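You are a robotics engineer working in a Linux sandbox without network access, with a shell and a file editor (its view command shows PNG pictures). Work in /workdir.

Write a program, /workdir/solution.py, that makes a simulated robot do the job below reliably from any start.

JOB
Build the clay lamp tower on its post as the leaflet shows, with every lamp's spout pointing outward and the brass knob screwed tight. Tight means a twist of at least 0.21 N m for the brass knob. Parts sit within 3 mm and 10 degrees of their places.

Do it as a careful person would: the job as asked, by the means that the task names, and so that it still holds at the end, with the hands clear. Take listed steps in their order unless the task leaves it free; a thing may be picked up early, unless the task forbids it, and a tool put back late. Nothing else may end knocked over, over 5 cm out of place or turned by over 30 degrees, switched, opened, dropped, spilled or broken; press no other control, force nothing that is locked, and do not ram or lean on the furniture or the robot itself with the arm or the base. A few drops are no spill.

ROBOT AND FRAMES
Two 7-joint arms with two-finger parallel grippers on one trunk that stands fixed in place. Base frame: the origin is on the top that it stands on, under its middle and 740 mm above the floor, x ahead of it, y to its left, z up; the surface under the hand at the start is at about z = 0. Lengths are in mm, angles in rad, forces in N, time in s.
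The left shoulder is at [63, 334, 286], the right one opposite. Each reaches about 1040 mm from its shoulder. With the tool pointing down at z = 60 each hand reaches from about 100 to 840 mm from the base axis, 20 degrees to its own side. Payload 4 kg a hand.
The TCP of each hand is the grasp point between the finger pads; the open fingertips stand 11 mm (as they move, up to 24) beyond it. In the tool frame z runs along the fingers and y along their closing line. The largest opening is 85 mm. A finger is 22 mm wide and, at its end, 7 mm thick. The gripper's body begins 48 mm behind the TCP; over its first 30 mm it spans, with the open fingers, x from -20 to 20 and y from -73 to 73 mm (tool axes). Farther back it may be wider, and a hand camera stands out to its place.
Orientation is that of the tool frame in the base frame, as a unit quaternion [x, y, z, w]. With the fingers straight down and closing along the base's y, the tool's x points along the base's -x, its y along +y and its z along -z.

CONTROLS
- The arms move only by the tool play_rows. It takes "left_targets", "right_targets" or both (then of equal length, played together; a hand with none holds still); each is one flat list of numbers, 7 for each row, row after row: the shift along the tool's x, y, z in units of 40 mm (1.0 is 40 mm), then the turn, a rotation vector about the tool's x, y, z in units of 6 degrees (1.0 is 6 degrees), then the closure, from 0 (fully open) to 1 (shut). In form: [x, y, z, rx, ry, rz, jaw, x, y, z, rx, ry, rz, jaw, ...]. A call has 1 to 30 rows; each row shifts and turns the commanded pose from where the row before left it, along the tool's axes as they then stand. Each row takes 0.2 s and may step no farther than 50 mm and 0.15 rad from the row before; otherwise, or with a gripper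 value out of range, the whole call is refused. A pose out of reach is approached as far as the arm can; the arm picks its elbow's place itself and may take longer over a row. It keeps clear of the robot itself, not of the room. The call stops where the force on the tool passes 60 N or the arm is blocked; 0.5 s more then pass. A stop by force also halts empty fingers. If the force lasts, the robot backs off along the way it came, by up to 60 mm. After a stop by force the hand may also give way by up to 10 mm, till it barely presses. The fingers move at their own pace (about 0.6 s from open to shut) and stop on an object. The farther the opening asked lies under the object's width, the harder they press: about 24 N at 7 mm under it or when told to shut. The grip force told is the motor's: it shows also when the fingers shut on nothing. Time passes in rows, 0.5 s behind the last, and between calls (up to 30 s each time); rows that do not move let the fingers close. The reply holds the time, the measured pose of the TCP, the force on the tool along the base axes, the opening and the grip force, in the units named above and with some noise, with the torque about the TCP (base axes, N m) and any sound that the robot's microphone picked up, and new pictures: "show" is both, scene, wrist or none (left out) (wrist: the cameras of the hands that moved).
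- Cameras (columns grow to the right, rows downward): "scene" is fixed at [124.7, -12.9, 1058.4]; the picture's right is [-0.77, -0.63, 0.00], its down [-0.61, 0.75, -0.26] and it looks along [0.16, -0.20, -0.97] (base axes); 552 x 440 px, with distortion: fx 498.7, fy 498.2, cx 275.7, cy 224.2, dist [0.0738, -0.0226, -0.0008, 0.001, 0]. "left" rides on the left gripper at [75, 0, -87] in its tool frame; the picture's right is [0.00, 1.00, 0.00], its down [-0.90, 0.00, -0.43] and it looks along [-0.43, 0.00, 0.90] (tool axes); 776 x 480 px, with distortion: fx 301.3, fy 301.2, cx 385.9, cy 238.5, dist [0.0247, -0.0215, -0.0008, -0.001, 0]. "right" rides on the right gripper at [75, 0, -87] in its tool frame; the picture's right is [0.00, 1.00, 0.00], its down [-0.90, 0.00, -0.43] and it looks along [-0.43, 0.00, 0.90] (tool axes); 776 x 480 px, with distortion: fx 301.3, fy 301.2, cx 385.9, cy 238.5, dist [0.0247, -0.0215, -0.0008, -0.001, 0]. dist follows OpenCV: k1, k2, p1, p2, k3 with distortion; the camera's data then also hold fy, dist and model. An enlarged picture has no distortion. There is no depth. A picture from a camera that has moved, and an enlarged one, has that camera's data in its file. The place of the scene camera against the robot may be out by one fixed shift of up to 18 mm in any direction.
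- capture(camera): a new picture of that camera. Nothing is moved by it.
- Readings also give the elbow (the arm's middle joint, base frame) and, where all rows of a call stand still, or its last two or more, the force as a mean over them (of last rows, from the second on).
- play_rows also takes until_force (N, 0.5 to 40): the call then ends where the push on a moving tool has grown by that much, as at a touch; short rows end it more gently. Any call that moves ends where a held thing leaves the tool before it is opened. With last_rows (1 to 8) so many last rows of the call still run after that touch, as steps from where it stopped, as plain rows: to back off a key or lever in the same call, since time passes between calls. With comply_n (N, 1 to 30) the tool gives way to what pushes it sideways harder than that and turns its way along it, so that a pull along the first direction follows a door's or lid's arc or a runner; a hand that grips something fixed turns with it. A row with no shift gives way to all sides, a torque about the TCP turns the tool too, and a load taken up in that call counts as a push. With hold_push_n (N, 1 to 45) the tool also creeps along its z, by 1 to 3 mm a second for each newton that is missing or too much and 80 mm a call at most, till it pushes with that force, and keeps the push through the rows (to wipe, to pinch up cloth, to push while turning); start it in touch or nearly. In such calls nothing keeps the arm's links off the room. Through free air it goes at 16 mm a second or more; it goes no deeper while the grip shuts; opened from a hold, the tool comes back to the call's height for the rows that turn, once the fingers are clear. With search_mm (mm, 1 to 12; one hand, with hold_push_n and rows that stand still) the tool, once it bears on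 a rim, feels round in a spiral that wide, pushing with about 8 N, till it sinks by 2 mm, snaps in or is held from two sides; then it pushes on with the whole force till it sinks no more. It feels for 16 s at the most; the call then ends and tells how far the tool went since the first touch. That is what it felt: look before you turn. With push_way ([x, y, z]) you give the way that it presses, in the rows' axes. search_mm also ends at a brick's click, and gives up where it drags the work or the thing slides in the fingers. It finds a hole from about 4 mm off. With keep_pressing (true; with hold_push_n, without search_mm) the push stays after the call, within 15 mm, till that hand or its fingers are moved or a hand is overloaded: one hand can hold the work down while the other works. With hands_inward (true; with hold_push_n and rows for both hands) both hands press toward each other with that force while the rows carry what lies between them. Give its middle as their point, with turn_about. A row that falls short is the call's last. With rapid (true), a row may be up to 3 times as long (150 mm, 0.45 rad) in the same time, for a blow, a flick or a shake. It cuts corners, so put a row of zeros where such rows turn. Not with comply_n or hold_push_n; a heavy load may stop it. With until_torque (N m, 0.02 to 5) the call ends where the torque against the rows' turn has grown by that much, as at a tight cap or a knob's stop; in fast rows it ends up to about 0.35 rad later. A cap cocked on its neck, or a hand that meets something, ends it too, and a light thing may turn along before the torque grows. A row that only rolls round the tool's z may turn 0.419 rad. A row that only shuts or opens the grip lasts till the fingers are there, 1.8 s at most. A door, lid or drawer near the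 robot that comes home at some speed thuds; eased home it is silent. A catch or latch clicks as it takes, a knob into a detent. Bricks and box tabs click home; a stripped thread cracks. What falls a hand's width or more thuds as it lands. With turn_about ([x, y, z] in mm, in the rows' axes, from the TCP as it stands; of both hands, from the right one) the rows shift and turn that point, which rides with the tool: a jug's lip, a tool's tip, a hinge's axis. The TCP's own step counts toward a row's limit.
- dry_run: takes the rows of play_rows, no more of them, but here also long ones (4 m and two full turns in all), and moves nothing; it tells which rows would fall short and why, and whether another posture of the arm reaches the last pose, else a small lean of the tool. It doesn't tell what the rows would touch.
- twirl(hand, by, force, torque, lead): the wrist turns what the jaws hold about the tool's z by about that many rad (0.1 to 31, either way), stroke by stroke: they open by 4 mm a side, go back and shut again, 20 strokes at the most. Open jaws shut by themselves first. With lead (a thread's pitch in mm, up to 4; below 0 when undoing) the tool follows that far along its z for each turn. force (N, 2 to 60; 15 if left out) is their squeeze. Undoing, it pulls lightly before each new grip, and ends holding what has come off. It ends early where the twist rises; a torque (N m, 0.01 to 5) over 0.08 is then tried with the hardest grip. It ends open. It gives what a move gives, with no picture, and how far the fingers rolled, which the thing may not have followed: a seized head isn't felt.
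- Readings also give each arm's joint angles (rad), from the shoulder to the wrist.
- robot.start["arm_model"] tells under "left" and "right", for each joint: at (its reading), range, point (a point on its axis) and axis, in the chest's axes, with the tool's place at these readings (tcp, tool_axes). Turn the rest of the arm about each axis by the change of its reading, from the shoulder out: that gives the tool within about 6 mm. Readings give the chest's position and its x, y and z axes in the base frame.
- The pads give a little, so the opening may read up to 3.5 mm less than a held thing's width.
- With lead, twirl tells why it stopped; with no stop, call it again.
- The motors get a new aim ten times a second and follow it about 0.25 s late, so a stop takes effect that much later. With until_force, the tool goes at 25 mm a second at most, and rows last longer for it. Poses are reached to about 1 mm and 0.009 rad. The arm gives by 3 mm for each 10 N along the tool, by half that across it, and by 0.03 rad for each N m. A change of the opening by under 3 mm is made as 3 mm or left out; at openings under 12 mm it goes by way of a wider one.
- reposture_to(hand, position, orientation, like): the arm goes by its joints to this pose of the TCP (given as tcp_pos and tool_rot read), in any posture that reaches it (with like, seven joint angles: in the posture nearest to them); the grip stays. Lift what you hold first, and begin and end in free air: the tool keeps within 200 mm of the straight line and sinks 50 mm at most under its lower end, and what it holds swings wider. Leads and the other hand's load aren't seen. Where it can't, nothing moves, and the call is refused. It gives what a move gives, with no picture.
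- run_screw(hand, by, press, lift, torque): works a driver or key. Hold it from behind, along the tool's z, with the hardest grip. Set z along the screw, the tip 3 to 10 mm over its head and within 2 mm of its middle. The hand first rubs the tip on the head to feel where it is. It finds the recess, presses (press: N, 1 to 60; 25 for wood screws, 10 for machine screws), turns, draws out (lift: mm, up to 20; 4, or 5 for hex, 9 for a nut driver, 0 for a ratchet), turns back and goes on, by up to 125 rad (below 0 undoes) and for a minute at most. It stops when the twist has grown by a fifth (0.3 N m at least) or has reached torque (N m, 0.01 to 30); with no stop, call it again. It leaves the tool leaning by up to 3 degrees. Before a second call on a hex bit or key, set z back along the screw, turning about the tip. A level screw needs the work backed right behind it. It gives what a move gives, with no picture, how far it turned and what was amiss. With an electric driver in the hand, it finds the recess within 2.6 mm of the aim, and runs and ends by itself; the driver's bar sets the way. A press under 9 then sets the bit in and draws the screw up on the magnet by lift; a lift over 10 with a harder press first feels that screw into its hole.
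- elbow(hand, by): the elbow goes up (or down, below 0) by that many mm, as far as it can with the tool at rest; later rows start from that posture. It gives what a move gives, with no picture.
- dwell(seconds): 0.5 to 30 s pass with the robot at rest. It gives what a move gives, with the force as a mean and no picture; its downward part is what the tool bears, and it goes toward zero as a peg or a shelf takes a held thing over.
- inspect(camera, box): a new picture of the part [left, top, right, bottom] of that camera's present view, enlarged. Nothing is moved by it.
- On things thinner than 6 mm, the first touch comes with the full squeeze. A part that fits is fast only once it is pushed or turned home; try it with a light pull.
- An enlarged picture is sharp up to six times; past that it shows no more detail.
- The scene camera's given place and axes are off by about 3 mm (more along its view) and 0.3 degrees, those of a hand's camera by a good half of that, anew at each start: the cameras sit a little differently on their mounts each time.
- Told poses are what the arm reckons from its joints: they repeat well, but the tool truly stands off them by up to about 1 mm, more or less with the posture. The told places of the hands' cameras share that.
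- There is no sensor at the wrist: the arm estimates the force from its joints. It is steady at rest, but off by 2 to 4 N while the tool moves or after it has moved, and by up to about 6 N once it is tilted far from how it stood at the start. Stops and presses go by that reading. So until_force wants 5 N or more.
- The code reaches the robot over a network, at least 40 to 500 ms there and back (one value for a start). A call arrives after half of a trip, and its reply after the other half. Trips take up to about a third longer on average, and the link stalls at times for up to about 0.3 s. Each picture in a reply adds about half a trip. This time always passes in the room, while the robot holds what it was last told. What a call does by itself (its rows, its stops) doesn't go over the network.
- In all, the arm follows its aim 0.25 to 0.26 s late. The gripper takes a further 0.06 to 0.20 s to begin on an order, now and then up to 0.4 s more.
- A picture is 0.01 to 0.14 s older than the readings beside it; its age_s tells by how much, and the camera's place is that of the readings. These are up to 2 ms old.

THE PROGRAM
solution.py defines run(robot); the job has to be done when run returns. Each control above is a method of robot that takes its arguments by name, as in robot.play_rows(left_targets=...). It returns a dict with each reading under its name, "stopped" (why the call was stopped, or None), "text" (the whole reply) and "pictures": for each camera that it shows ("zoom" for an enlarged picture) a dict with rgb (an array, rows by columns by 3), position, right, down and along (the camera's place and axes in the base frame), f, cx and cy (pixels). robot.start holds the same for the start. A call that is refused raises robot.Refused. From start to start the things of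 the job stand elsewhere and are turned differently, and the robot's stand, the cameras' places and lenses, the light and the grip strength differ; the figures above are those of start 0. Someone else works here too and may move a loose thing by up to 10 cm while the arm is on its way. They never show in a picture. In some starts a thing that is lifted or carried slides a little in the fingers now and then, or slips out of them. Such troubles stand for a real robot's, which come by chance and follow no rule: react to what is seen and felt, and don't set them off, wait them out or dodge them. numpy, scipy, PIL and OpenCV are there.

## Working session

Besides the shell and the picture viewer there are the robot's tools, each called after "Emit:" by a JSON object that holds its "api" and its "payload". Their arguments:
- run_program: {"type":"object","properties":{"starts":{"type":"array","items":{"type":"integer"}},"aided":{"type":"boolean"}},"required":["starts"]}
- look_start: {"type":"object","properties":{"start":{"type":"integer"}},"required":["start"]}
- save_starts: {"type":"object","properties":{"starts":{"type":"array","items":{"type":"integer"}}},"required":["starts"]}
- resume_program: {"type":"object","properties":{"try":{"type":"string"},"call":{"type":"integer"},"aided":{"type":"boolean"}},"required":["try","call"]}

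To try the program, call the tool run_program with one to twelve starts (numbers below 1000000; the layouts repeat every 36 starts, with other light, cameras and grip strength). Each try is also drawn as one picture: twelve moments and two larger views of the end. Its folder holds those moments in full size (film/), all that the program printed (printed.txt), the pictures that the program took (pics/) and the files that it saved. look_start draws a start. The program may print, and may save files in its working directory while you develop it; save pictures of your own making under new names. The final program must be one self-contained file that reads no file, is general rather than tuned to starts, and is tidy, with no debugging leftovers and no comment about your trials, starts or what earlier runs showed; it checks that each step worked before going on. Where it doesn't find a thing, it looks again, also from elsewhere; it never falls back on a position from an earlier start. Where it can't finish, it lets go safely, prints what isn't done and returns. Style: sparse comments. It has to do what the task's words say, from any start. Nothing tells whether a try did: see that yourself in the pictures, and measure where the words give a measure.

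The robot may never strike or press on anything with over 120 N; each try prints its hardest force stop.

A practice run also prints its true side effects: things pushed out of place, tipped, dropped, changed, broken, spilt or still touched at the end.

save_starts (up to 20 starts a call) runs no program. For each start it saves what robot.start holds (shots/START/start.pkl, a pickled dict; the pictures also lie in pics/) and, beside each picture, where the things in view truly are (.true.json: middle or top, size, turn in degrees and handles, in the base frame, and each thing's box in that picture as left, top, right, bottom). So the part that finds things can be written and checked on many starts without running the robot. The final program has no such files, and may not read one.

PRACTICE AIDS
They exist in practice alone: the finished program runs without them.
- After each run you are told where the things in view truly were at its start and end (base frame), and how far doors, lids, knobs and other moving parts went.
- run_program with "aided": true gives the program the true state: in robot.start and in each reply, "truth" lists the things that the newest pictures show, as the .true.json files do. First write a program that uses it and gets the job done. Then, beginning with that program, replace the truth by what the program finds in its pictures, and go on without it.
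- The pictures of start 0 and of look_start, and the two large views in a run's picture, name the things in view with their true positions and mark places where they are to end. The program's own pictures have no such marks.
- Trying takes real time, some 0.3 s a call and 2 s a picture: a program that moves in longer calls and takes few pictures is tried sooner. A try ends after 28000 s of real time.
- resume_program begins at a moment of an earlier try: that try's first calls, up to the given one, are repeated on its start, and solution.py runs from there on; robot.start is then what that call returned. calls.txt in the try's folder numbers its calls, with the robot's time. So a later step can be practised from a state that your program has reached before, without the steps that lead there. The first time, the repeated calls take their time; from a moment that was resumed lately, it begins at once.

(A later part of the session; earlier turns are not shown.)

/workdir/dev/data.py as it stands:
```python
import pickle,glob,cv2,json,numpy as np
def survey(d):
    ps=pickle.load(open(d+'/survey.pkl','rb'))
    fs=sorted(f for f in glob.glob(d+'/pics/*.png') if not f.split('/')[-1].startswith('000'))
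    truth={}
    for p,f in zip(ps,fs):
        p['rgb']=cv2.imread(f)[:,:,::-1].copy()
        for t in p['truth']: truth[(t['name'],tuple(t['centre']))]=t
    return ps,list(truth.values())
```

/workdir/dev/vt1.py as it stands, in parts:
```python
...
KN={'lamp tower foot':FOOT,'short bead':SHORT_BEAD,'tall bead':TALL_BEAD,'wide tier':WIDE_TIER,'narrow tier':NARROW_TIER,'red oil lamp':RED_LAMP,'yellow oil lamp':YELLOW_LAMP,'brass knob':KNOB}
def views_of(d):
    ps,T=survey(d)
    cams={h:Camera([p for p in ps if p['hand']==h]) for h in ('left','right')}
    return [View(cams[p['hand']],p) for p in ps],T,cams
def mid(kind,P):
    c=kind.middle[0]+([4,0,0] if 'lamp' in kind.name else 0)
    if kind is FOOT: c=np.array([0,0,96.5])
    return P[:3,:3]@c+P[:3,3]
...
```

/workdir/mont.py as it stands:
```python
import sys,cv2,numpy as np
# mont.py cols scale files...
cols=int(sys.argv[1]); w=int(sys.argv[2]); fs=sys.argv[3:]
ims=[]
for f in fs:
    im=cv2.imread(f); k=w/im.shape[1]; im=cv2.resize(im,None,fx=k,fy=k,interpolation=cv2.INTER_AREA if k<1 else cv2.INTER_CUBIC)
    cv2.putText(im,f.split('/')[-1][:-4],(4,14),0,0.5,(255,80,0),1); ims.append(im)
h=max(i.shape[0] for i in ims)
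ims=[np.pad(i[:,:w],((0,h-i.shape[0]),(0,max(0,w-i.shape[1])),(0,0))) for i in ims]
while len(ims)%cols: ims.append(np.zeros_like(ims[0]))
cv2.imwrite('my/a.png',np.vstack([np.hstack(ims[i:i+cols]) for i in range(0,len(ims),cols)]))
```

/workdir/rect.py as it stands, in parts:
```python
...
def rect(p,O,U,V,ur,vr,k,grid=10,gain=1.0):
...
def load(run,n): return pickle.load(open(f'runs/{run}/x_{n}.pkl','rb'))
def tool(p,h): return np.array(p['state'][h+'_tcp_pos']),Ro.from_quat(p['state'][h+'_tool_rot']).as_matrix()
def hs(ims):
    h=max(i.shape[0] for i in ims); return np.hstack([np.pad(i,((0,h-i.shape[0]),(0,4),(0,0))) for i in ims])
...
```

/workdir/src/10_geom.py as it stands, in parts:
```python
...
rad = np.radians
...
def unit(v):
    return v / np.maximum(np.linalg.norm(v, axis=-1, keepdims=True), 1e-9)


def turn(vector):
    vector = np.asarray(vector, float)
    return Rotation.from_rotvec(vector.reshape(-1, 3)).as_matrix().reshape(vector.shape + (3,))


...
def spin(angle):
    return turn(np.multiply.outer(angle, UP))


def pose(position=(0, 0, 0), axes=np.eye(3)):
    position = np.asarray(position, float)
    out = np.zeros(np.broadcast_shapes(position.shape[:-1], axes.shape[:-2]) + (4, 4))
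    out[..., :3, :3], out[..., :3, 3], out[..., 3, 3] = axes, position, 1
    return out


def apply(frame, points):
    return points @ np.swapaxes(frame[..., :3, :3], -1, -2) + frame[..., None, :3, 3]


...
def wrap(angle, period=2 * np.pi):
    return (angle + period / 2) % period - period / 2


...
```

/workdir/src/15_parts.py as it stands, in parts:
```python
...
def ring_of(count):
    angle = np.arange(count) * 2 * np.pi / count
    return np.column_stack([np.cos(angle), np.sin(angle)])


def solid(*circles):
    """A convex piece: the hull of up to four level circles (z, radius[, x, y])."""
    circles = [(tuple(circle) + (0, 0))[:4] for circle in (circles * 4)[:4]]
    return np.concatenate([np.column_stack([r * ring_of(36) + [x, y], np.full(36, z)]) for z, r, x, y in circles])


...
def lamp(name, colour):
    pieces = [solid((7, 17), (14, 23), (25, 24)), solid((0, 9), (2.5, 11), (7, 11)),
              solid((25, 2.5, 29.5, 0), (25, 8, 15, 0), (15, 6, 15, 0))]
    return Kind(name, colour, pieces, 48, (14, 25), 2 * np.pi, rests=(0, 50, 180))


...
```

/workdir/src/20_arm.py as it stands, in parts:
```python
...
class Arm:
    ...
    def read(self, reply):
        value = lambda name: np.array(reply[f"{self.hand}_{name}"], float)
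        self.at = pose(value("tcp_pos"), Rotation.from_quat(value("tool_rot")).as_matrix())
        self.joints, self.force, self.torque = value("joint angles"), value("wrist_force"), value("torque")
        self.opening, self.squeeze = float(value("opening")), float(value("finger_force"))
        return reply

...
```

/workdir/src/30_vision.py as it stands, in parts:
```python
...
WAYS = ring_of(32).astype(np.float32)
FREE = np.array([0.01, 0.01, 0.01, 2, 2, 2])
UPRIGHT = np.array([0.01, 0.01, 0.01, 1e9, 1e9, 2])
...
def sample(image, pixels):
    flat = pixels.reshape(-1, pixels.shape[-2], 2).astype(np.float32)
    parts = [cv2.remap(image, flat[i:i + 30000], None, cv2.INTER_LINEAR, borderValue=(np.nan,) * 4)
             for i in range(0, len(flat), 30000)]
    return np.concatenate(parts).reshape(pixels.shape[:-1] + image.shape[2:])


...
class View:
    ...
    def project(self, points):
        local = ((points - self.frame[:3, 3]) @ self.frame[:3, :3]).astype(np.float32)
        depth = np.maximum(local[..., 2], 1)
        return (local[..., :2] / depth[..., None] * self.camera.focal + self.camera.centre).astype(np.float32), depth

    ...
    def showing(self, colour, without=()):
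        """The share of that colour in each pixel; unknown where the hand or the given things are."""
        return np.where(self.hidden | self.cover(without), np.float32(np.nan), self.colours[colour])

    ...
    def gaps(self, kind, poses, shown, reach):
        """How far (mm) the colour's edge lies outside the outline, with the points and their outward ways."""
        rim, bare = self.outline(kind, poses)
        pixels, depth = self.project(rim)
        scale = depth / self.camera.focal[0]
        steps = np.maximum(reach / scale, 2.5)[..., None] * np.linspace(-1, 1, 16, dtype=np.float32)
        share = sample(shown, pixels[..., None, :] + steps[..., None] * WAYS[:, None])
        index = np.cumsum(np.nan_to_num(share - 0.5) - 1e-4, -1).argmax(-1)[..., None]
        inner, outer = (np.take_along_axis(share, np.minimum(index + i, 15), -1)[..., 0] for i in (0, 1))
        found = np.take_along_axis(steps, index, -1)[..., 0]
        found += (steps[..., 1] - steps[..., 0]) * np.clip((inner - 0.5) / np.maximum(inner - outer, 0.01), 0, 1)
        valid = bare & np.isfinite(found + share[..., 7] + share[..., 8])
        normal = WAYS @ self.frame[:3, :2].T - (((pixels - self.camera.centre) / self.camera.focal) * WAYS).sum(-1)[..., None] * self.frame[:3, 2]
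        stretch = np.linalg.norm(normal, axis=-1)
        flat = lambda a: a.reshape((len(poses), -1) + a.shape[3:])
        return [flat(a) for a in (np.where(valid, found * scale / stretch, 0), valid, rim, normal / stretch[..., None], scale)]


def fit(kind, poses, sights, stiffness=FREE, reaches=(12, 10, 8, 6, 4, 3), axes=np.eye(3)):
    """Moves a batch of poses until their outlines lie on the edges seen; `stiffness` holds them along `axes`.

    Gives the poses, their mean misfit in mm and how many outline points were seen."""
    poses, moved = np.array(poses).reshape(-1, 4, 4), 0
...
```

View /workdir/my/a.png

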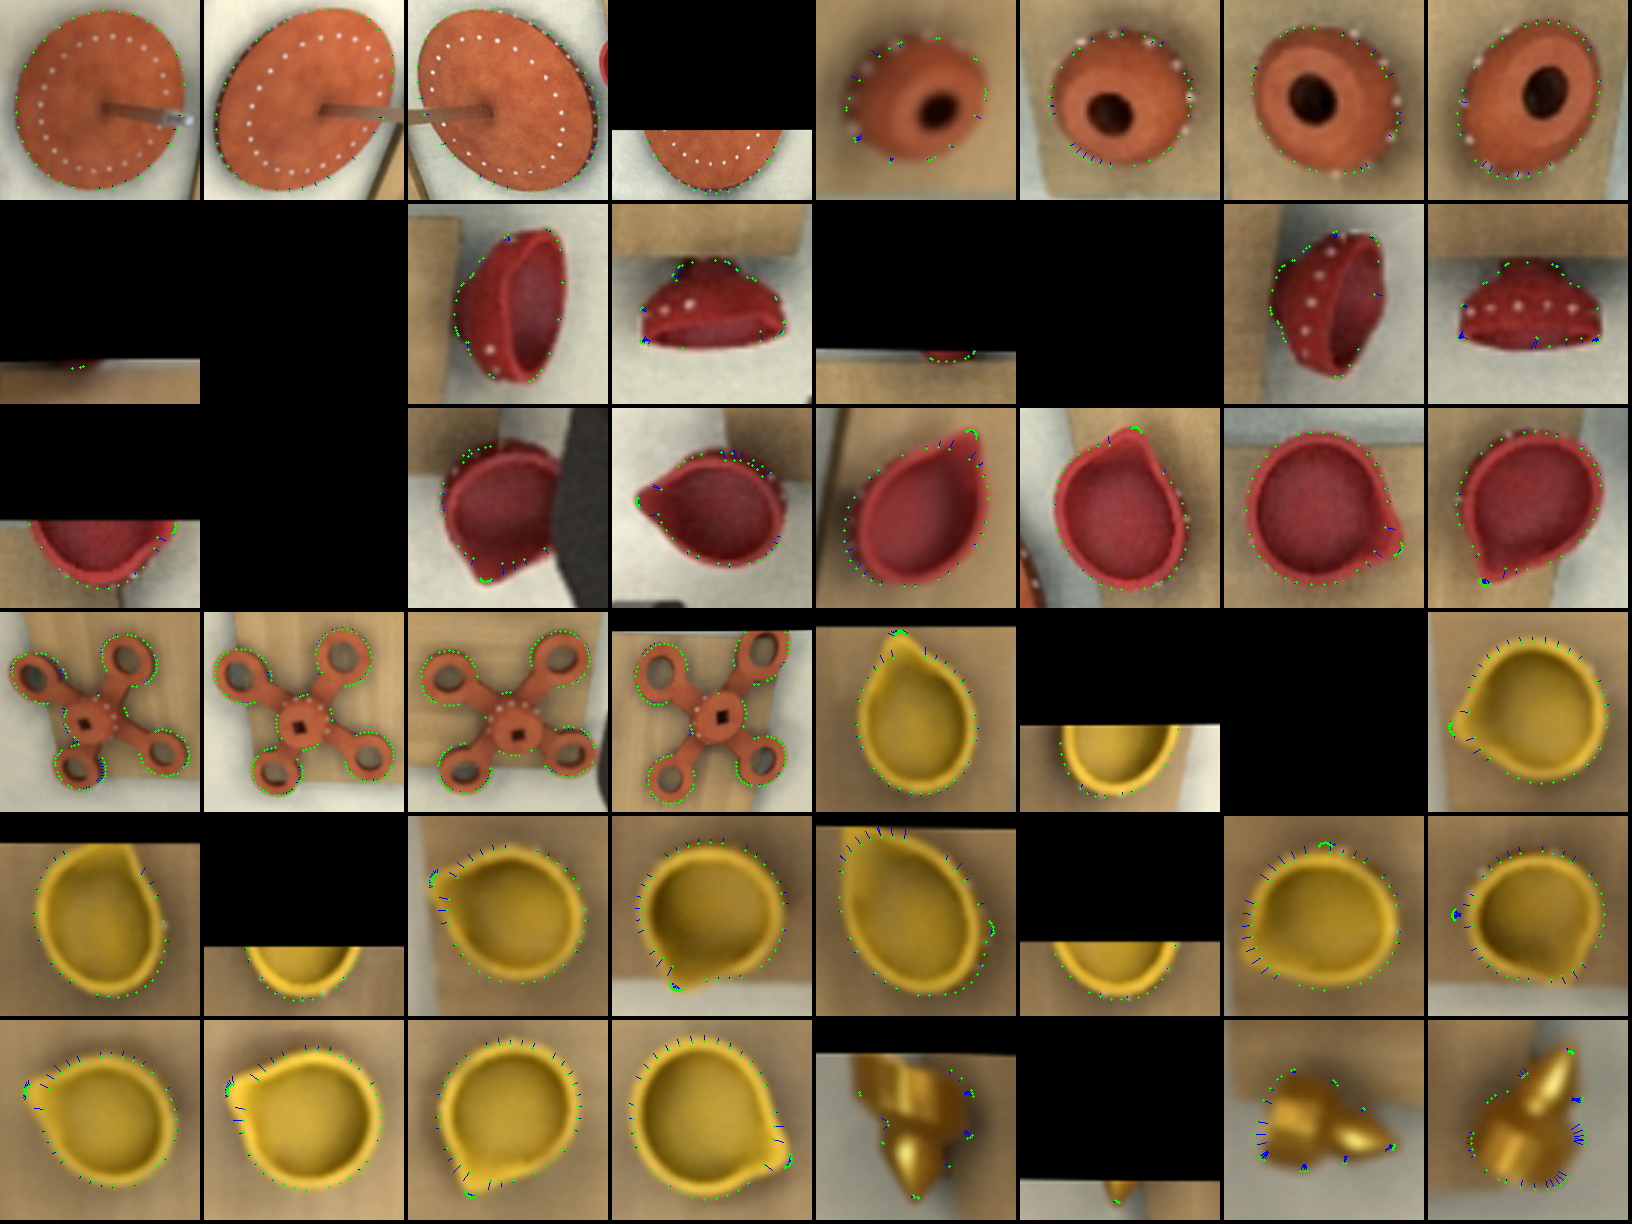

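```bash
cd /workdir && python3 mont.py 3 540 runs/006_start35/x_lamp_{top,a,b}.png runs/006_start35/x_lamp_c.png runs/007_start3/x_short.png runs/006_start35/x_tall_a.png runs/006_start35/x_narrow_a.png runs/007_start3/x_knob_b.png runs/007_start3/x_k2.png; cat dev/e2.py dev/e3.py | head -70
```

```text
def run(robot):
    x=X(robot); T=robot.start['truth']
    D=np.radians
    x.move('left',[400,150,380])
    x.repost('left',[400,70,335],toolR(D(-90),D(-64.5)+D(0))@np.eye(3) if 0 else toolR(D(90),D(-64.5)))
    x.repost('right',[400,-200,300],toolR(D(0)))
    H=np.array([400,-110,290.])
    def show(n,P,az,w,zt,off,rad):
        P=np.array(P,float)
        x.move('right',[P[0],P[1],260],toolR(az),jaw=1-(w+25)/85)
        x.move('right',[P[0],P[1],90])
        x.zoom(n+'_top','right',[P[0],P[1],25],rad)
        x.move('right',[P[0],P[1],zt],step=25)
        x.grip('right',1-(w-8)/85)
        x.zoom(n+'_held','right',[P[0],P[1],25],rad)
        x.move('right',[P[0],P[1],280])
        x.move('right',H,toolR(D(0)))
        C=H-[0,0,off]
        x.zoom(n+'_a','left',C,rad)
        x.move('right',H,toolR(D(90)))
        x.zoom(n+'_b','left',C,rad)
        x.move('right',H,toolR(D(90),D(65)))
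        p,R=x.pose('right')
        x.zoom(n+'_c','left',p+R[:,2]*off,rad)
        x.move('right',H,toolR(D(90)))
        x.move('right',[P[0],P[1],280],toolR(az))
        x.move('right',[P[0],P[1],zt+15])
        x.move('right',[P[0],P[1],zt+.5],step=6)
        x.grip('right',1-(w+25)/85)
        x.move('right',[P[0],P[1],260])
    sp=D(-177-90)
    show('lamp',[346-4*np.cos(sp),-132-4*np.sin(sp)],sp,48,45,20,30)
    show('tall',[493,-106],D(60),40,60,25,30)
    show('knob',[343,-355],D(0),30,38,8,28)
    show('narrow',[473,-307],D(20),36,48,20,62)
def run(robot):
    x=X(robot); T={t['name']:t for t in robot.start['truth']}
    D=np.radians
    F=np.array(T['lamp tower foot']['centre']); K=np.array(T['brass knob']['centre'])
    x.move('left',[450,0,380])
    x.move('right',[400,-450,340])
    x.repost('left',[F[0],F[1]+200,300],toolR(D(90),D(-55)))
    x.repost('right',[380,-480,300],toolR(D(-30)))
    x.move('left',[F[0],F[1]+140,95],toolR(D(90),D(-50)))
    x.shot('foot_w','left')
    x.zoom('foot','left',[F[0],F[1],25],50)
    x.zoom('short','left',T['short bead']['centre'],28)
    x.move('left',[F[0],F[1]+200,300],toolR(D(90),D(-64.5)))
    x.move('right',[K[0],K[1],140],toolR(D(-30)),jaw=1-50/85)
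    r=robot.capture(camera='right'); K=np.array([t for t in r['truth'] if t['name']=='brass knob'][0]['centre']); print(K)
    x.move('right',[K[0],K[1],90])
    x.zoom('knob_top','right',K,28)
    x.move('right',[K[0],K[1],37],step=20)
    x.grip('right',1-22/85)
    x.zoom('knob_held','right',K,28)
    x.move('right',[K[0],K[1],270])
    H=np.array([F[0],F[1],275.])
    x.move('right',H,toolR(D(90)))
    x.zoom('knob_b','left',H-[0,0,5],28)
    x.move('right',H,toolR(D(90),D(60)))
    p,R=x.pose('right'); x.zoom('knob_c','left',p+R[:,2]*15,22)
    x.move('right',H,toolR(D(90)))
    H[2]=193+25+6
    x.move('right',H)
    for i in range(5): x.move('right',H+[0.3*(i+1),0,0])
    for i in range(5): x.move('right',H+[0.3*(4-i),0,0])
    x.move('left',[F[0],F[1]+160,235],toolR(D(90),D(-64.5)))
    x.zoom('k0','left',[F[0],F[1],200],28)
    r=x.move('right',H-[0,0,14],step=2,until_force=6); print(r['text'])
    x.zoom('k1','left',[F[0],F[1],200],28)
```

View /workdir/my/a.png

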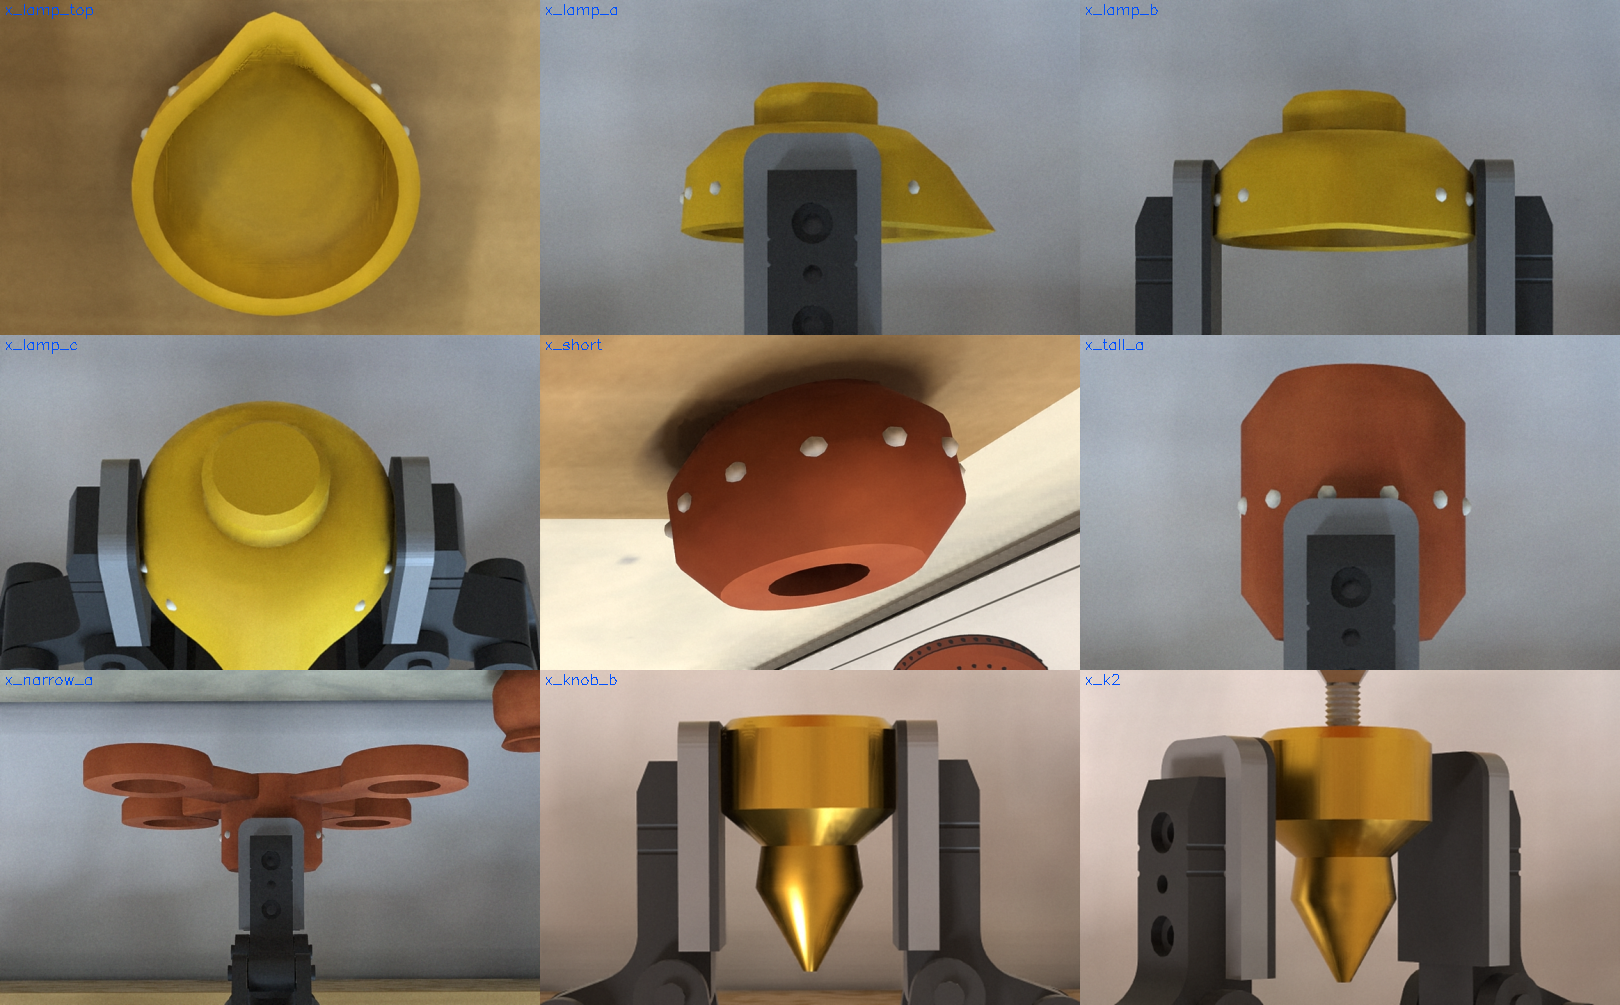

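```bash
cd /workdir && cat > dev/rim.py <<'EOF'
import sys; sys.path[:0]=['.','dev']
from rect import *
from scipy.optimize import least_squares
np.set_printoptions(precision=1,suppress=True,linewidth=170)
p=load('006_start35','lamp_top')
L=np.log(p['rgb'].astype('f4')+6); m=((L[...,1]-L[...,2])>0.9).astype('u1'); m=cv2.morphologyEx(m,cv2.MORPH_OPEN,np.ones((5,5)))
c=max(cv2.findContours(m,cv2.RETR_EXTERNAL,cv2.CHAIN_APPROX_NONE)[0],key=len)[:,0].astype(float)
d=np.array(p['along'])+np.outer((c[:,0]-p['cx'])/p['f'],p['right'])+np.outer((c[:,1]-p['cy'])/p['f'],p['down'])
X=p['position']+d*((37-p['position'][2])/d[:,2])[:,None]
back=c[:,1]>250
f=least_squares(lambda q:np.hypot(*(X[back,:2]-q[:2]).T)-q[2],[*X.mean(0)[:2],24]).x; print(f)
v=X[:,:2]-f[:2]; r=np.hypot(*v.T)*24/f[2]; a=np.degrees(np.arctan2(v[:,1],v[:,0])); a=(a-a[r.argmax()]+180)%360-180
print([(t,round(r[abs(a-t)<1].mean(),1),round(r[abs(a+t)<1].mean(),1)) for t in list(range(0,70,5))+[80,100,140]])
ims=[]
for n,run in (('lamp_a','006_start35'),('lamp_b','006_start35'),('narrow_a','006_start35')):
    p=load(run,n); P,R=tool(p,'right'); U=np.array(p['right']); U[2]=0; U/=np.linalg.norm(U)
    ims.append(rect(p,P-[0,0,33 if 'lamp' in n else 36],U,[0,0,1],(-36,36) if 'lamp' in n else (-64,10),(-6,36),7.5,5))
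cv2.imwrite('my/a.png',hs(ims))
EOF
python3 dev/rim.py
```

```text
[ 345.7 -135.3   24.1]
[(0, np.float64(31.8), np.float64(31.8)), (5, np.float64(30.9), np.float64(31.1)), (10, np.float64(29.3), np.float64(29.7)), (15, np.float64(27.9), np.float64(27.8)), (20, np.float64(26.5), np.float64(26.5)), (25, np.float64(26.2), np.float64(25.9)), (30, np.float64(25.9), np.float64(25.2)), (35, np.float64(25.5), np.float64(25.0)), (40, np.float64(24.6), np.float64(24.6)), (45, np.float64(24.8), np.float64(24.6)), (50, np.float64(24.4), np.float64(24.4)), (55, np.float64(24.3), np.float64(24.2)), (60, np.float64(23.9), np.float64(24.0)), (65, np.float64(24.2), np.float64(24.0)), (80, np.float64(24.0), np.float64(24.0)), (100, np.float64(24.0), np.float64(24.0)), (140, np.float64(24.0), np.float64(24.0))]
```

View /workdir/my/a.png

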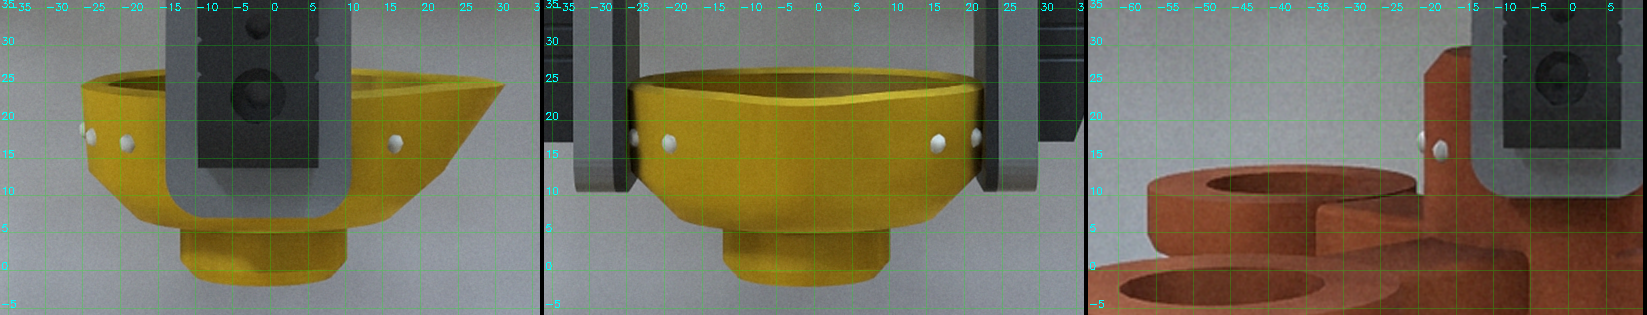

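```bash
cd /workdir && cat > dev/vt3.py <<'EOF'
import sys; sys.path[:0]=['.','dev']
from vt1 import *; from viz import *
import collections
S=collections.Counter()
for s in range(36):
    for t in json.load(open(f'shots/{s}/pics/000_scene.true.json'))['things']: S[t['name'],tuple(t['size'])]+=1
print(S)
np.set_printoptions(precision=2,suppress=True,linewidth=170)
R=collections.defaultdict(list)
for d in sorted(glob.glob('runs/008_*')):
    V,T,cams=views_of(d)
    for t in T:
        if t['name'] not in KN or t['tilt']: continue
        k=KN[t['name']]; yaw=rad(t['yaw']-(90 if 'lamp' in k.name else 0)); P=pose([0,0,0],spin(yaw)); P[:3,3]=t['centre']-mid(k,P)
        P[2,3]=12 if P[2,3]>6 else 0
        for v in V:
            if np.linalg.norm(v.frame[:2,3]-t['centre'][:2])>330: continue
            sh=v.showing(k.colour)
            Q,m,n=fit(k,P,[(v,sh)],stiffness=np.array([.01,.01,1e9,1e9,1e9,1e9]),reaches=(5,4,3))
            gap,valid,rim,normal,scale=[a[0] for a in v.gaps(k,Q,sh,3)]
            if valid[:32].sum()<26 and 'tier' not in k.name or valid.sum()<26: continue
            if 'lamp' in k.name: valid[32:]=False
            R[k.name].append([np.median(gap[valid]),m[0],*(Q[0]-P)[:2,3],scale.mean()])
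for k,a in R.items(): print(k,len(a),'mean',np.mean(a,0),'std',np.std(a,0))
EOF
python3 dev/vt3.py
```

```text
Counter({('yellow oil lamp', (48.0, 56.0, 25.0)): 144, ('red oil lamp', (48.0, 56.0, 25.0)): 141, ('lamp tower foot', (150.0, 150.0, 193.0)): 36, ('short bead', (40.0, 40.0, 28.0)): 36, ('wide tier', (192.0, 192.0, 32.0)): 36, ('tall bead', (40.0, 40.0, 46.0)): 36, ('narrow tier', (121.0, 121.0, 32.0)): 36, ('brass knob', (30.0, 30.0, 42.0)): 35, ('narrow tier board', (280.0, 280.0, 12.0)): 32, ('leaflet', (420.0, 193.0, 265.0)): 25, ('wide tier board', (280.0, 280.0, 12.0)): 19})
foot 57 mean [-0.84  1.12 -0.51 -0.09  1.16] std [0.29 0.24 1.16 2.83 0.07]
short bead 27 mean [-0.42  0.74 -0.36  0.09  1.19] std [0.19 0.21 0.98 0.82 0.13]
wide tier 48 mean [-0.19  0.47 -0.03 -0.26  1.2 ] std [0.24 0.22 0.96 0.97 0.11]
red lamp 106 mean [-0.24  0.71  0.08 -0.38  1.18] std [0.29 0.23 0.95 1.   0.11]
narrow tier 48 mean [-0.37  0.68 -0.24 -0.28  1.23] std [0.3  0.25 1.54 1.05 0.14]
yellow lamp 135 mean [ 0.71  0.96 -0.44 -0.21  1.18] std [0.52 0.23 1.37 1.18 0.1 ]
tall bead 40 mean [-0.7   0.92 -0.85 -0.13  1.18] std [0.38 0.31 1.37 1.25 0.12]
brass knob 6 mean [-1.17  1.29 -0.33  1.05  1.21] std [0.67 0.55 0.83 0.7  0.12]
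```

```bash
cd /workdir && python3 - <<'EOF'
s=open('src/30_vision.py').read()
s=s.replace("""        valid = bare & np.isfinite(found + share[..., 7] + share[..., 8])
""","""        valid = bare & np.isfinite(found + share[..., 7] + share[..., 8])
        if reach <= 4 and MODE:
            across = np.nan_to_num(found)[..., None] + np.linspace(-SPAN, SPAN, 9, dtype=np.float32)
            rgb = sample(self.rgb, pixels[..., None, :] + across[..., None] * WAYS[:, None])
            inner, outer = rgb[..., :1, :], rgb[..., -1:, :]
            way = inner - outer
            if MODE > 1:
                way = way - (0, 0, 1, .7)[MODE] * unit(outer) * (way * unit(outer)).sum(-1, keepdims=True)
            blend = np.clip(((rgb - outer) * way).sum(-1) / (((inner - outer) * way).sum(-1) + 1), 0, 1)
            found = found + np.nan_to_num(blend.sum(-1) - 4.5) * SPAN / 4
""").replace("FREE = np","MODE, SPAN = 1, 2.5\nFREE = np",1)
open('src/30_vision.py','w').write(s)
EOF
cat > dev/vt3.py <<'EOF'
import sys; sys.path[:0]=['.','dev']
import vt1
from vt1 import *; from viz import *
import collections
np.set_printoptions(precision=2,suppress=True,linewidth=170)
def truepose(t):
    k=KN[t['name']]; yaw=rad(t['yaw']-(90 if 'lamp' in k.name else 0)); P=pose([0,0,0],spin(yaw)); P[:3,3]=t['centre']-mid(k,P)
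    P[2,3]=12 if P[2,3]>6 else 0
    return k,P
if __name__=='__main__':
  R=collections.defaultdict(list)
  for d in sorted(glob.glob('runs/008_*')):
    V,T,cams=views_of(d)
    for t in T:
        if t['name'] not in KN or t['tilt']: continue
        k,P=truepose(t)
        for v in V:
          if np.linalg.norm(v.frame[:2,3]-t['centre'][:2])>230: continue
          sh=v.showing(k.colour)
          for mode in ((0,2),(1,2.5),(2,2.5),(3,2.5),(3,2)):
            vt1.MODE,vt1.SPAN=mode
            Q,m,n=fit(k,P,[(v,sh)],stiffness=np.array([.01,.01,1e9,1e9,1e9,1e9]),reaches=(5,4,3))
            gap,valid,rim,normal,scale=[a[0] for a in v.gaps(k,Q,sh,3)]
            if valid[:32].sum()<26 and 'tier' not in k.name or valid.sum()<26: continue
            if 'lamp' in k.name: valid[32:]=False
            R[k.name,mode].append([np.median(gap[valid]),gap[valid].std(),m[0],*(Q[0]-P)[:2,3]])
  for k,a in sorted(R.items()): print(k,len(a),'mean',np.mean(a,0),'std',np.std(a,0))
EOF
python3 dev/vt3.py
```

```text
('brass knob', (0, 2)) 4 mean [-1.09  0.92  1.23 -0.44  0.72] std [0.77 0.39 0.59 0.74 0.63]
('brass knob', (1, 2.5)) 4 mean [-0.76  1.17  1.16 -0.11  0.42] std [0.43 0.35 0.38 0.84 0.81]
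('brass knob', (2, 2.5)) 4 mean [-1.13  1.05  1.34 -0.28  0.45] std [0.53 0.36 0.5  0.73 0.81]
('brass knob', (3, 2)) 4 mean [-0.85  0.98  1.17 -0.3   0.52] std [0.53 0.42 0.51 0.73 0.72]
('brass knob', (3, 2.5)) 4 mean [-0.91  1.07  1.21 -0.22  0.4 ] std [0.48 0.42 0.46 0.77 0.78]
('foot', (0, 2)) 7 mean [-0.79  0.48  0.95 -0.53 -0.74] std [0.21 0.15 0.17 1.12 2.08]
('foot', (1, 2.5)) 7 mean [ 0.15  0.56  0.48 -0.61 -0.97] std [0.2  0.32 0.12 1.16 2.21]
('foot', (2, 2.5)) 7 mean [-0.19  0.4   0.49 -0.65 -0.88] std [0.16 0.25 0.1  1.19 2.27]
('foot', (3, 2)) 7 mean [-0.14  0.47  0.5  -0.63 -0.94] std [0.21 0.26 0.1  1.18 2.28]
('foot', (3, 2.5)) 7 mean [ 0.01  0.38  0.42 -0.62 -0.98] std [0.19 0.25 0.1  1.18 2.29]
('narrow tier', (0, 2)) 44 mean [-0.35  0.7   0.67 -0.33 -0.26] std [0.31 0.2  0.25 1.36 1.09]
('narrow tier', (1, 2.5)) 44 mean [-0.08  0.59  0.45 -0.35  0.02] std [0.14 0.15 0.11 1.36 1.13]
('narrow tier', (2, 2.5)) 44 mean [-0.37  0.55  0.56 -0.2  -0.23] std [0.23 0.12 0.17 1.37 1.07]
('narrow tier', (3, 2)) 44 mean [-0.21  0.53  0.47 -0.34 -0.11] std [0.18 0.13 0.14 1.36 1.11]
('narrow tier', (3, 2.5)) 44 mean [-0.22  0.54  0.47 -0.26 -0.11] std [0.16 0.13 0.12 1.36 1.1 ]
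('red lamp', (0, 2)) 98 mean [-0.2   0.94  0.69  0.08 -0.42] std [0.27 0.17 0.22 0.96 1.  ]
('red lamp', (1, 2.5)) 97 mean [-0.44  1.13  0.8  -0.05 -0.52] std [0.42 0.33 0.3  1.   0.96]
('red lamp', (2, 2.5)) 98 mean [-0.07  1.05  0.62 -0.13 -0.51] std [0.17 0.21 0.16 0.99 1.01]
('red lamp', (3, 2)) 98 mean [-0.21  1.02  0.66 -0.03 -0.49] std [0.27 0.22 0.21 0.98 0.98]
('red lamp', (3, 2.5)) 98 mean [-0.28  1.07  0.7  -0.07 -0.51] std [0.33 0.26 0.24 0.98 0.97]
('short bead', (0, 2)) 23 mean [-0.42  0.56  0.71 -0.36 -0.03] std [0.2  0.13 0.21 1.02 0.76]
('short bead', (1, 2.5)) 23 mean [-0.12  0.76  0.6  -0.24 -0.33] std [0.09 0.23 0.12 1.04 0.72]
('short bead', (2, 2.5)) 23 mean [-0.52  0.63  0.82 -0.24 -0.2 ] std [0.14 0.2  0.18 1.02 0.72]
('short bead', (3, 2)) 23 mean [-0.29  0.68  0.65 -0.28 -0.26] std [0.11 0.22 0.16 1.04 0.73]
('short bead', (3, 2.5)) 23 mean [-0.29  0.7   0.65 -0.25 -0.31] std [0.1  0.22 0.15 1.05 0.72]
('tall bead', (0, 2)) 35 mean [-0.69  0.53  0.92 -0.75 -0.1 ] std [0.37 0.14 0.3  1.33 1.29]
('tall bead', (1, 2.5)) 35 mean [-0.1   0.74  0.5  -0.53  0.07] std [0.15 0.27 0.1  1.35 1.4 ]
('tall bead', (2, 2.5)) 35 mean [-0.51  0.64  0.76 -0.61  0.09] std [0.19 0.27 0.19 1.35 1.35]
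('tall bead', (3, 2)) 35 mean [-0.31  0.62  0.58 -0.6   0.05] std [0.18 0.25 0.17 1.35 1.39]
('tall bead', (3, 2.5)) 35 mean [-0.22  0.7   0.54 -0.56  0.08] std [0.15 0.27 0.13 1.36 1.39]
('wide tier', (0, 2)) 47 mean [-0.19  0.52  0.47  0.01 -0.2 ] std [0.24 0.23 0.22 0.94 0.91]
('wide tier', (1, 2.5)) 47 mean [-0.06  0.59  0.45 -0.01 -0.21] std [0.09 0.14 0.11 0.95 0.98]
('wide tier', (2, 2.5)) 47 mean [-0.27  0.48  0.47  0.05 -0.19] std [0.15 0.15 0.15 0.94 0.92]
('wide tier', (3, 2)) 47 mean [-0.14  0.45  0.39  0.01 -0.23] std [0.11 0.16 0.13 0.95 0.95]
('wide tier', (3, 2.5)) 47 mean [-0.19  0.49  0.43  0.03 -0.18] std [0.11 0.14 0.12 0.95 0.94]
('yellow lamp', (0, 2)) 120 mean [ 0.75  0.9   0.97 -0.39 -0.14] std [0.5  0.15 0.23 1.38 1.12]
('yellow lamp', (1, 2.5)) 120 mean [-0.09  1.07  0.73 -0.46  0.24] std [0.43 0.25 0.24 1.31 1.14]
('yellow lamp', (2, 2.5)) 120 mean [ 0.43  0.92  0.75 -0.55  0.09] std [0.23 0.15 0.13 1.3  1.1 ]
('yellow lamp', (3, 2)) 120 mean [ 0.25  0.92  0.7  -0.49  0.1 ] std [0.29 0.17 0.14 1.32 1.12]
('yellow lamp', (3, 2.5)) 120 mean [ 0.08  0.98  0.69 -0.52  0.19] std [0.34 0.2  0.17 1.31 1.13]
```

```bash
cd /workdir && python3 - <<'EOF'
s=open('src/30_vision.py').read()
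s=s.replace("MODE, SPAN = 1, 2.5\n","").replace(" and MODE:",":").replace("-SPAN, SPAN","-2.5, 2.5").replace("SPAN / 4","0.625")
s=s.replace("""            way = inner - outer
            if MODE > 1:
                way = way - (0, 0, 1, .7)[MODE] * unit(outer) * (way * unit(outer)).sum(-1, keepdims=True)
""","""            way = inner - outer
            way -= 0.7 * unit(outer) * (way * unit(outer)).sum(-1, keepdims=True)
""")
open('src/30_vision.py','w').write(s)
s=open('src/15_parts.py').read()
s=s.replace("np.column_stack([r * ring_of(36) + [x, y]","np.column_stack([np.reshape(r, (-1, 1)) * ring_of(36) + [x, y]")
s=s.replace("""    pieces = [solid((7, 17), (14, 23), (25, 24)), solid((0, 9), (2.5, 11), (7, 11)),
              solid((25, 2.5, 29.5, 0), (25, 8, 15, 0), (15, 6, 15, 0))]
""","""    rim = np.interp(np.abs(wrap(np.arange(36), 36)), range(7), [31.8, 29.5, 26.5, 25.3, 24.6, 24.2, 24])
    pieces = [solid((7, 17), (14, 23), (25, rim)), solid((0, 9), (2.5, 11), (7, 11))]
""")
open('src/15_parts.py','w').write(s)
EOF
cat > dev/vt4.py <<'EOF'
import sys; sys.path[:0]=['.','dev']
from vt3 import *
from scipy.optimize import least_squares
out=[]
for d in sorted(glob.glob('runs/008_*')):
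    V,T,cams=views_of(d)
    for h,cam in cams.items():
        obs=[]
        for v in V:
            if v.camera is not cam: continue
            for t in T:
                if t['name'] not in KN or t['tilt'] or 'knob' in t['name']: continue
                k,P=truepose(t); sh=v.showing(k.colour)
                Q,m,n=fit(k,P,[(v,sh)],stiffness=np.array([.01,.01,1e9,1e9,1e9,1e9]),reaches=(7,5,4,3))
                if n[0]<26 or m[0]>0.9: continue
                X=apply(P,k.middle)[0]; u,_=v.project(apply(Q[0],k.middle)[0])
                obs.append([*((X-v.frame[:3,3])@v.frame[:3,:3]),*((u-cam.centre)/cam.focal)])
        O=np.array(obs)
        def res(q):
            L=(O[:,:3]-q[:3])@turn(q[3:6]/1000); return ((L[:,:2]/L[:,2:]*(1+q[6]/100)-O[:,3:])*L[:,2:]).ravel()
        r=least_squares(lambda q:np.r_[res(q),q[:2]*2,q[6]*100],np.zeros(7),loss='soft_l1')
        r2=least_squares(lambda q:np.r_[res(q),q[:2]*2],np.zeros(7),loss='soft_l1')
        print(d[-7:],h[0],len(O),'tip',cam.offset,'rest',r.x[2:6],'rms %.2f->%.2f'%(res(np.zeros(7)).std(),res(r.x).std()),'free f',r2.x[[2,6]],'%.2f'%res(r2.x).std())
        out.append([cam.offset[2],r.x[2],*r.x[3:6]])
out=np.array(out); print(out.mean(0),out.std(0),np.polyfit(out[:,0],out[:,0]+out[:,1],1))
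EOF
python3 dev/vt4.py
```

```text
_start0 l 21 tip [ 0.26  1.53 -2.46] rest [ 0.11 -0.75  2.21 -2.96] rms 0.90->0.68 free f [ 6.   -1.68] 0.65
_start0 r 22 tip [ 0.9   2.1  -4.03] rest [ 1.31  0.68 -2.87  0.57] rms 1.28->0.63 free f [ 2.83 -0.43] 0.63
start15 l 22 tip [ 0.32 -2.75 -2.13] rest [ 1.19  1.78 -2.14  2.62] rms 1.21->0.99 free f [-8.96  2.79] 0.96
start15 r 21 tip [-0.27  0.01 -0.8 ] rest [ 0.35 -0.99 -2.42  4.46] rms 1.39->1.12 free f [-6.63  2.05] 1.12
start16 l 16 tip [-0.78  0.22  1.09] rest [ 0.07 -1.87 -3.26  1.58] rms 1.40->0.79 free f [ 6.52 -1.73] 0.72
start16 r 22 tip [-0.7   0.16  2.97] rest [ 1.01 -0.64  0.41  1.45] rms 1.04->0.89 free f [14.03 -3.5 ] 0.79
start22 l 20 tip [0.36 0.01 1.22] rest [3.11 2.15 1.68 7.01] rms 2.67->1.51 free f [-2.9   1.55] 1.53
start22 r 22 tip [-1.73  0.08  0.87] rest [-0.26  0.83 -0.16  2.66] rms 0.70->0.61 free f [ 3.06 -0.96] 0.59
start24 l 20 tip [-1.77  1.02  2.58] rest [ 1.33 -0.48  1.37 -3.63] rms 1.29->0.99 free f [12.2  -3.14] 0.94
start24 r 19 tip [-0.18 -1.13  0.82] rest [ 1.11 -2.73  1.43  4.37] rms 1.34->1.19 free f [ 8.59 -2.15] 1.18
start28 l 18 tip [ 0.   -1.04 -0.46] rest [0.31 1.06 1.32 1.52] rms 1.02->0.79 free f [ 9.2  -2.43] 0.71
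start28 r 21 tip [-0.82  0.37  1.21] rest [0.8  0.19 4.53 3.73] rms 1.58->0.73 free f [ 4.46 -1.01] 0.71
start31 l 26 tip [-1.51  0.68  0.82] rest [ 0.95 -0.11  1.6  -3.86] rms 1.25->0.71 free f [0.75 0.05] 0.71
start31 r 22 tip [-0.64 -0.02  1.98] rest [ 0.63 -1.73 -2.55  0.75] rms 1.27->0.71 free f [0.37 0.07] 0.72
start33 l 16 tip [-0.02  0.07 -0.14] rest [ 1.27 -2.91  2.36  0.08] rms 1.25->0.91 free f [ 6.31 -1.37] 0.85
start33 r 22 tip [ 0.03 -0.07 -2.07] rest [ 0.33  0.15 -0.86  0.47] rms 0.74->0.63 free f [ 5.97 -1.53] 0.59
start34 l 17 tip [ 2.19 -0.27 -0.26] rest [ 1.56 -2.19  2.09  0.45] rms 1.32->0.78 free f [ 5.28 -0.98] 0.75
start34 r 21 tip [ 0.95 -0.44  4.13] rest [ 0.13 -4.45  0.82  2.65] rms 1.57->1.21 free f [-0.84  0.28] 1.21
start35 l 18 tip [ 1.29 -1.17  3.65] rest [ 0.54  1.25 -0.32  4.08] rms 1.48->1.10 free f [ 2.33 -0.47] 1.09
start35 r 20 tip [-0.46  0.4   1.06] rest [ 2.02 -0.01  0.72  0.55] rms 1.14->0.87 free f [-3.38  1.63] 0.84
_start5 l 16 tip [ 1.77 -0.28  0.2 ] rest [ 0.84 -1.21  1.26 -3.94] rms 1.21->0.82 free f [0.03 0.22] 0.82
_start5 r 22 tip [ 1.4  -0.31  1.93] rest [2.79 0.7  0.91 2.74] rms 1.73->1.29 free f [ 7.21 -1.22] 1.29
_start8 l 20 tip [ 0.2  -0.42 -2.24] rest [-0.4   0.08 -1.15 -3.59] rms 1.09->0.80 free f [ 1.44 -0.54] 0.80
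_start8 r 21 tip [1.34 0.07 0.34] rest [ 4.55 -2.08 -2.6  -1.95] rms 3.03->0.87 free f [ 9.78 -1.61] 0.86
[ 0.43  1.07 -0.55  0.18  0.91] [1.98 1.11 1.58 1.98 2.92] [1.06 1.04]
```

```bash
cd /workdir && python3 - <<'EOF'
from rect import *
np.set_printoptions(precision=3,suppress=True,linewidth=170)
for n in ('lamp_top','narrow_held','tall_held'):
    p=load('006_start35',n); P,R=tool(p,'right')
    print({k:v for k,v in p.items() if k in('f','fy','cx','cy','dist','age_s')},p['rgb'].shape,(p['position']-P)@R,p['along']@R,p['right']@R)
print(p['state'].keys())
d=pickle.load(open('shots/0/start.pkl','rb')); print(d['arm_model']['left']['range'],d['arm_model']['right']['range']); print(np.array(d['arm_model']['left']['point']))
EOF
grep -n inspect runs/006_start35/calls.txt | head -3; tail -12 runs/007_start3/printed.txt | cut -c1-420; tail -22 dev/e3.py
```

```text
{'f': 1361.3, 'cx': 387.2, 'cy': 215.7, 'age_s': 0.017} (481, 776, 3) [ 75.156  -1.069 -87.923] [-0.429  0.001  0.903] [-0.002  1.    -0.002]
{'f': 513.1, 'cx': 389.2, 'cy': 162.7, 'age_s': 0.034} (481, 776, 3) [ 74.375  -0.189 -87.773] [-0.43  -0.     0.903] [-0.002  1.    -0.001]
{'f': 1138.2, 'cx': 390.8, 'cy': 115.9, 'age_s': 0.022} (481, 776, 3) [ 74.661  -0.8   -88.205] [-0.429 -0.001  0.904] [-0.001  1.     0.001]
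dict_keys(['stopped', 'time', 'left_tcp_pos', 'left_tool_rot', 'left_wrist_force', 'left_torque', 'left_opening', 'left_finger_force', 'left_joint angles', 'left_elbow', 'right_tcp_pos', 'right_tool_rot', 'right_wrist_force', 'right_torque', 'right_opening', 'right_finger_force', 'right_joint angles', 'right_elbow', 'chest position', 'chest axes', 'truth', 'arm_model', "left joints allow a turn about the tool's z of", "right joints allow a turn about the tool's z of", 'left_mean force', 'right_mean force'])
[[-3.05433, 3.05433], [-2.19911, 2.19911], [-3.05433, 3.05433], [0.03491, 2.53073], [-3.05433, 3.05433], [-2.04204, 2.04204], [-3.05433, 3.05433]] [[-3.05433, 3.05433], [-2.19911, 2.19911], [-3.05433, 3.05433], [0.03491, 2.53073], [-3.05433, 3.05433], [-2.04204, 2.04204], [-3.05433, 3.05433]]
[[  60.   330.  -128.3]
 [  63.2  334.3    0. ]
 [ 196.9  243.   134.5]
 [ 322.3  142.3  270.2]
 [ 463.6   -6.3  308.3]
 [ 537.6  -79.8  327. ]
 [ 537.4  -80.   159.6]]
6:6 25.7 s inspect
9:9 29.1 s inspect
12:12 34.8 s inspect
right_wrist_force: [1.2, -0.8, -1.4]
right_mean force: [1.2, -0.79, -1.26]
right_torque: [0.04, 0.28, 0.23]
right_opening: 44.8
right_finger_force: 0.0
right_joint angles: [0.417, 0.257, -0.03, 1.925, 0.002, 0.967, -0.995]
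right_elbow: [160.1, -292.0, 693.0]
chest position: [0.0, -0.0, 285.7]
chest axes: [[1.0, 0.0, 0.0], [0.0, 1.0, 0.0], [0.0, 0.0, 1.0]]
fingers rolled: 8.308
strokes: 5
stopped: the twist at the wrist rose to the torque asked for
    x.move('right',[K[0],K[1],37],step=20)
    x.grip('right',1-22/85)
    x.zoom('knob_held','right',K,28)
    x.move('right',[K[0],K[1],270])
    H=np.array([F[0],F[1],275.])
    x.move('right',H,toolR(D(90)))
    x.zoom('knob_b','left',H-[0,0,5],28)
    x.move('right',H,toolR(D(90),D(60)))
    p,R=x.pose('right'); x.zoom('knob_c','left',p+R[:,2]*15,22)
    x.move('right',H,toolR(D(90)))
    H[2]=193+25+6
    x.move('right',H)
    for i in range(5): x.move('right',H+[0.3*(i+1),0,0])
    for i in range(5): x.move('right',H+[0.3*(4-i),0,0])
    x.move('left',[F[0],F[1]+160,235],toolR(D(90),D(-64.5)))
    x.zoom('k0','left',[F[0],F[1],200],28)
    r=x.move('right',H-[0,0,14],step=2,until_force=6); print(r['text'])
    x.zoom('k1','left',[F[0],F[1],200],28)
    for i in range(6):
        r=x.up(robot.twirl(hand='right',by=31,force=15,torque=0.3,lead=1.0)); print(r['text'][:1500])
        x.zoom('k%d'%(i+2),'left',[F[0],F[1],200],28)
        if r['stopped']: break
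```

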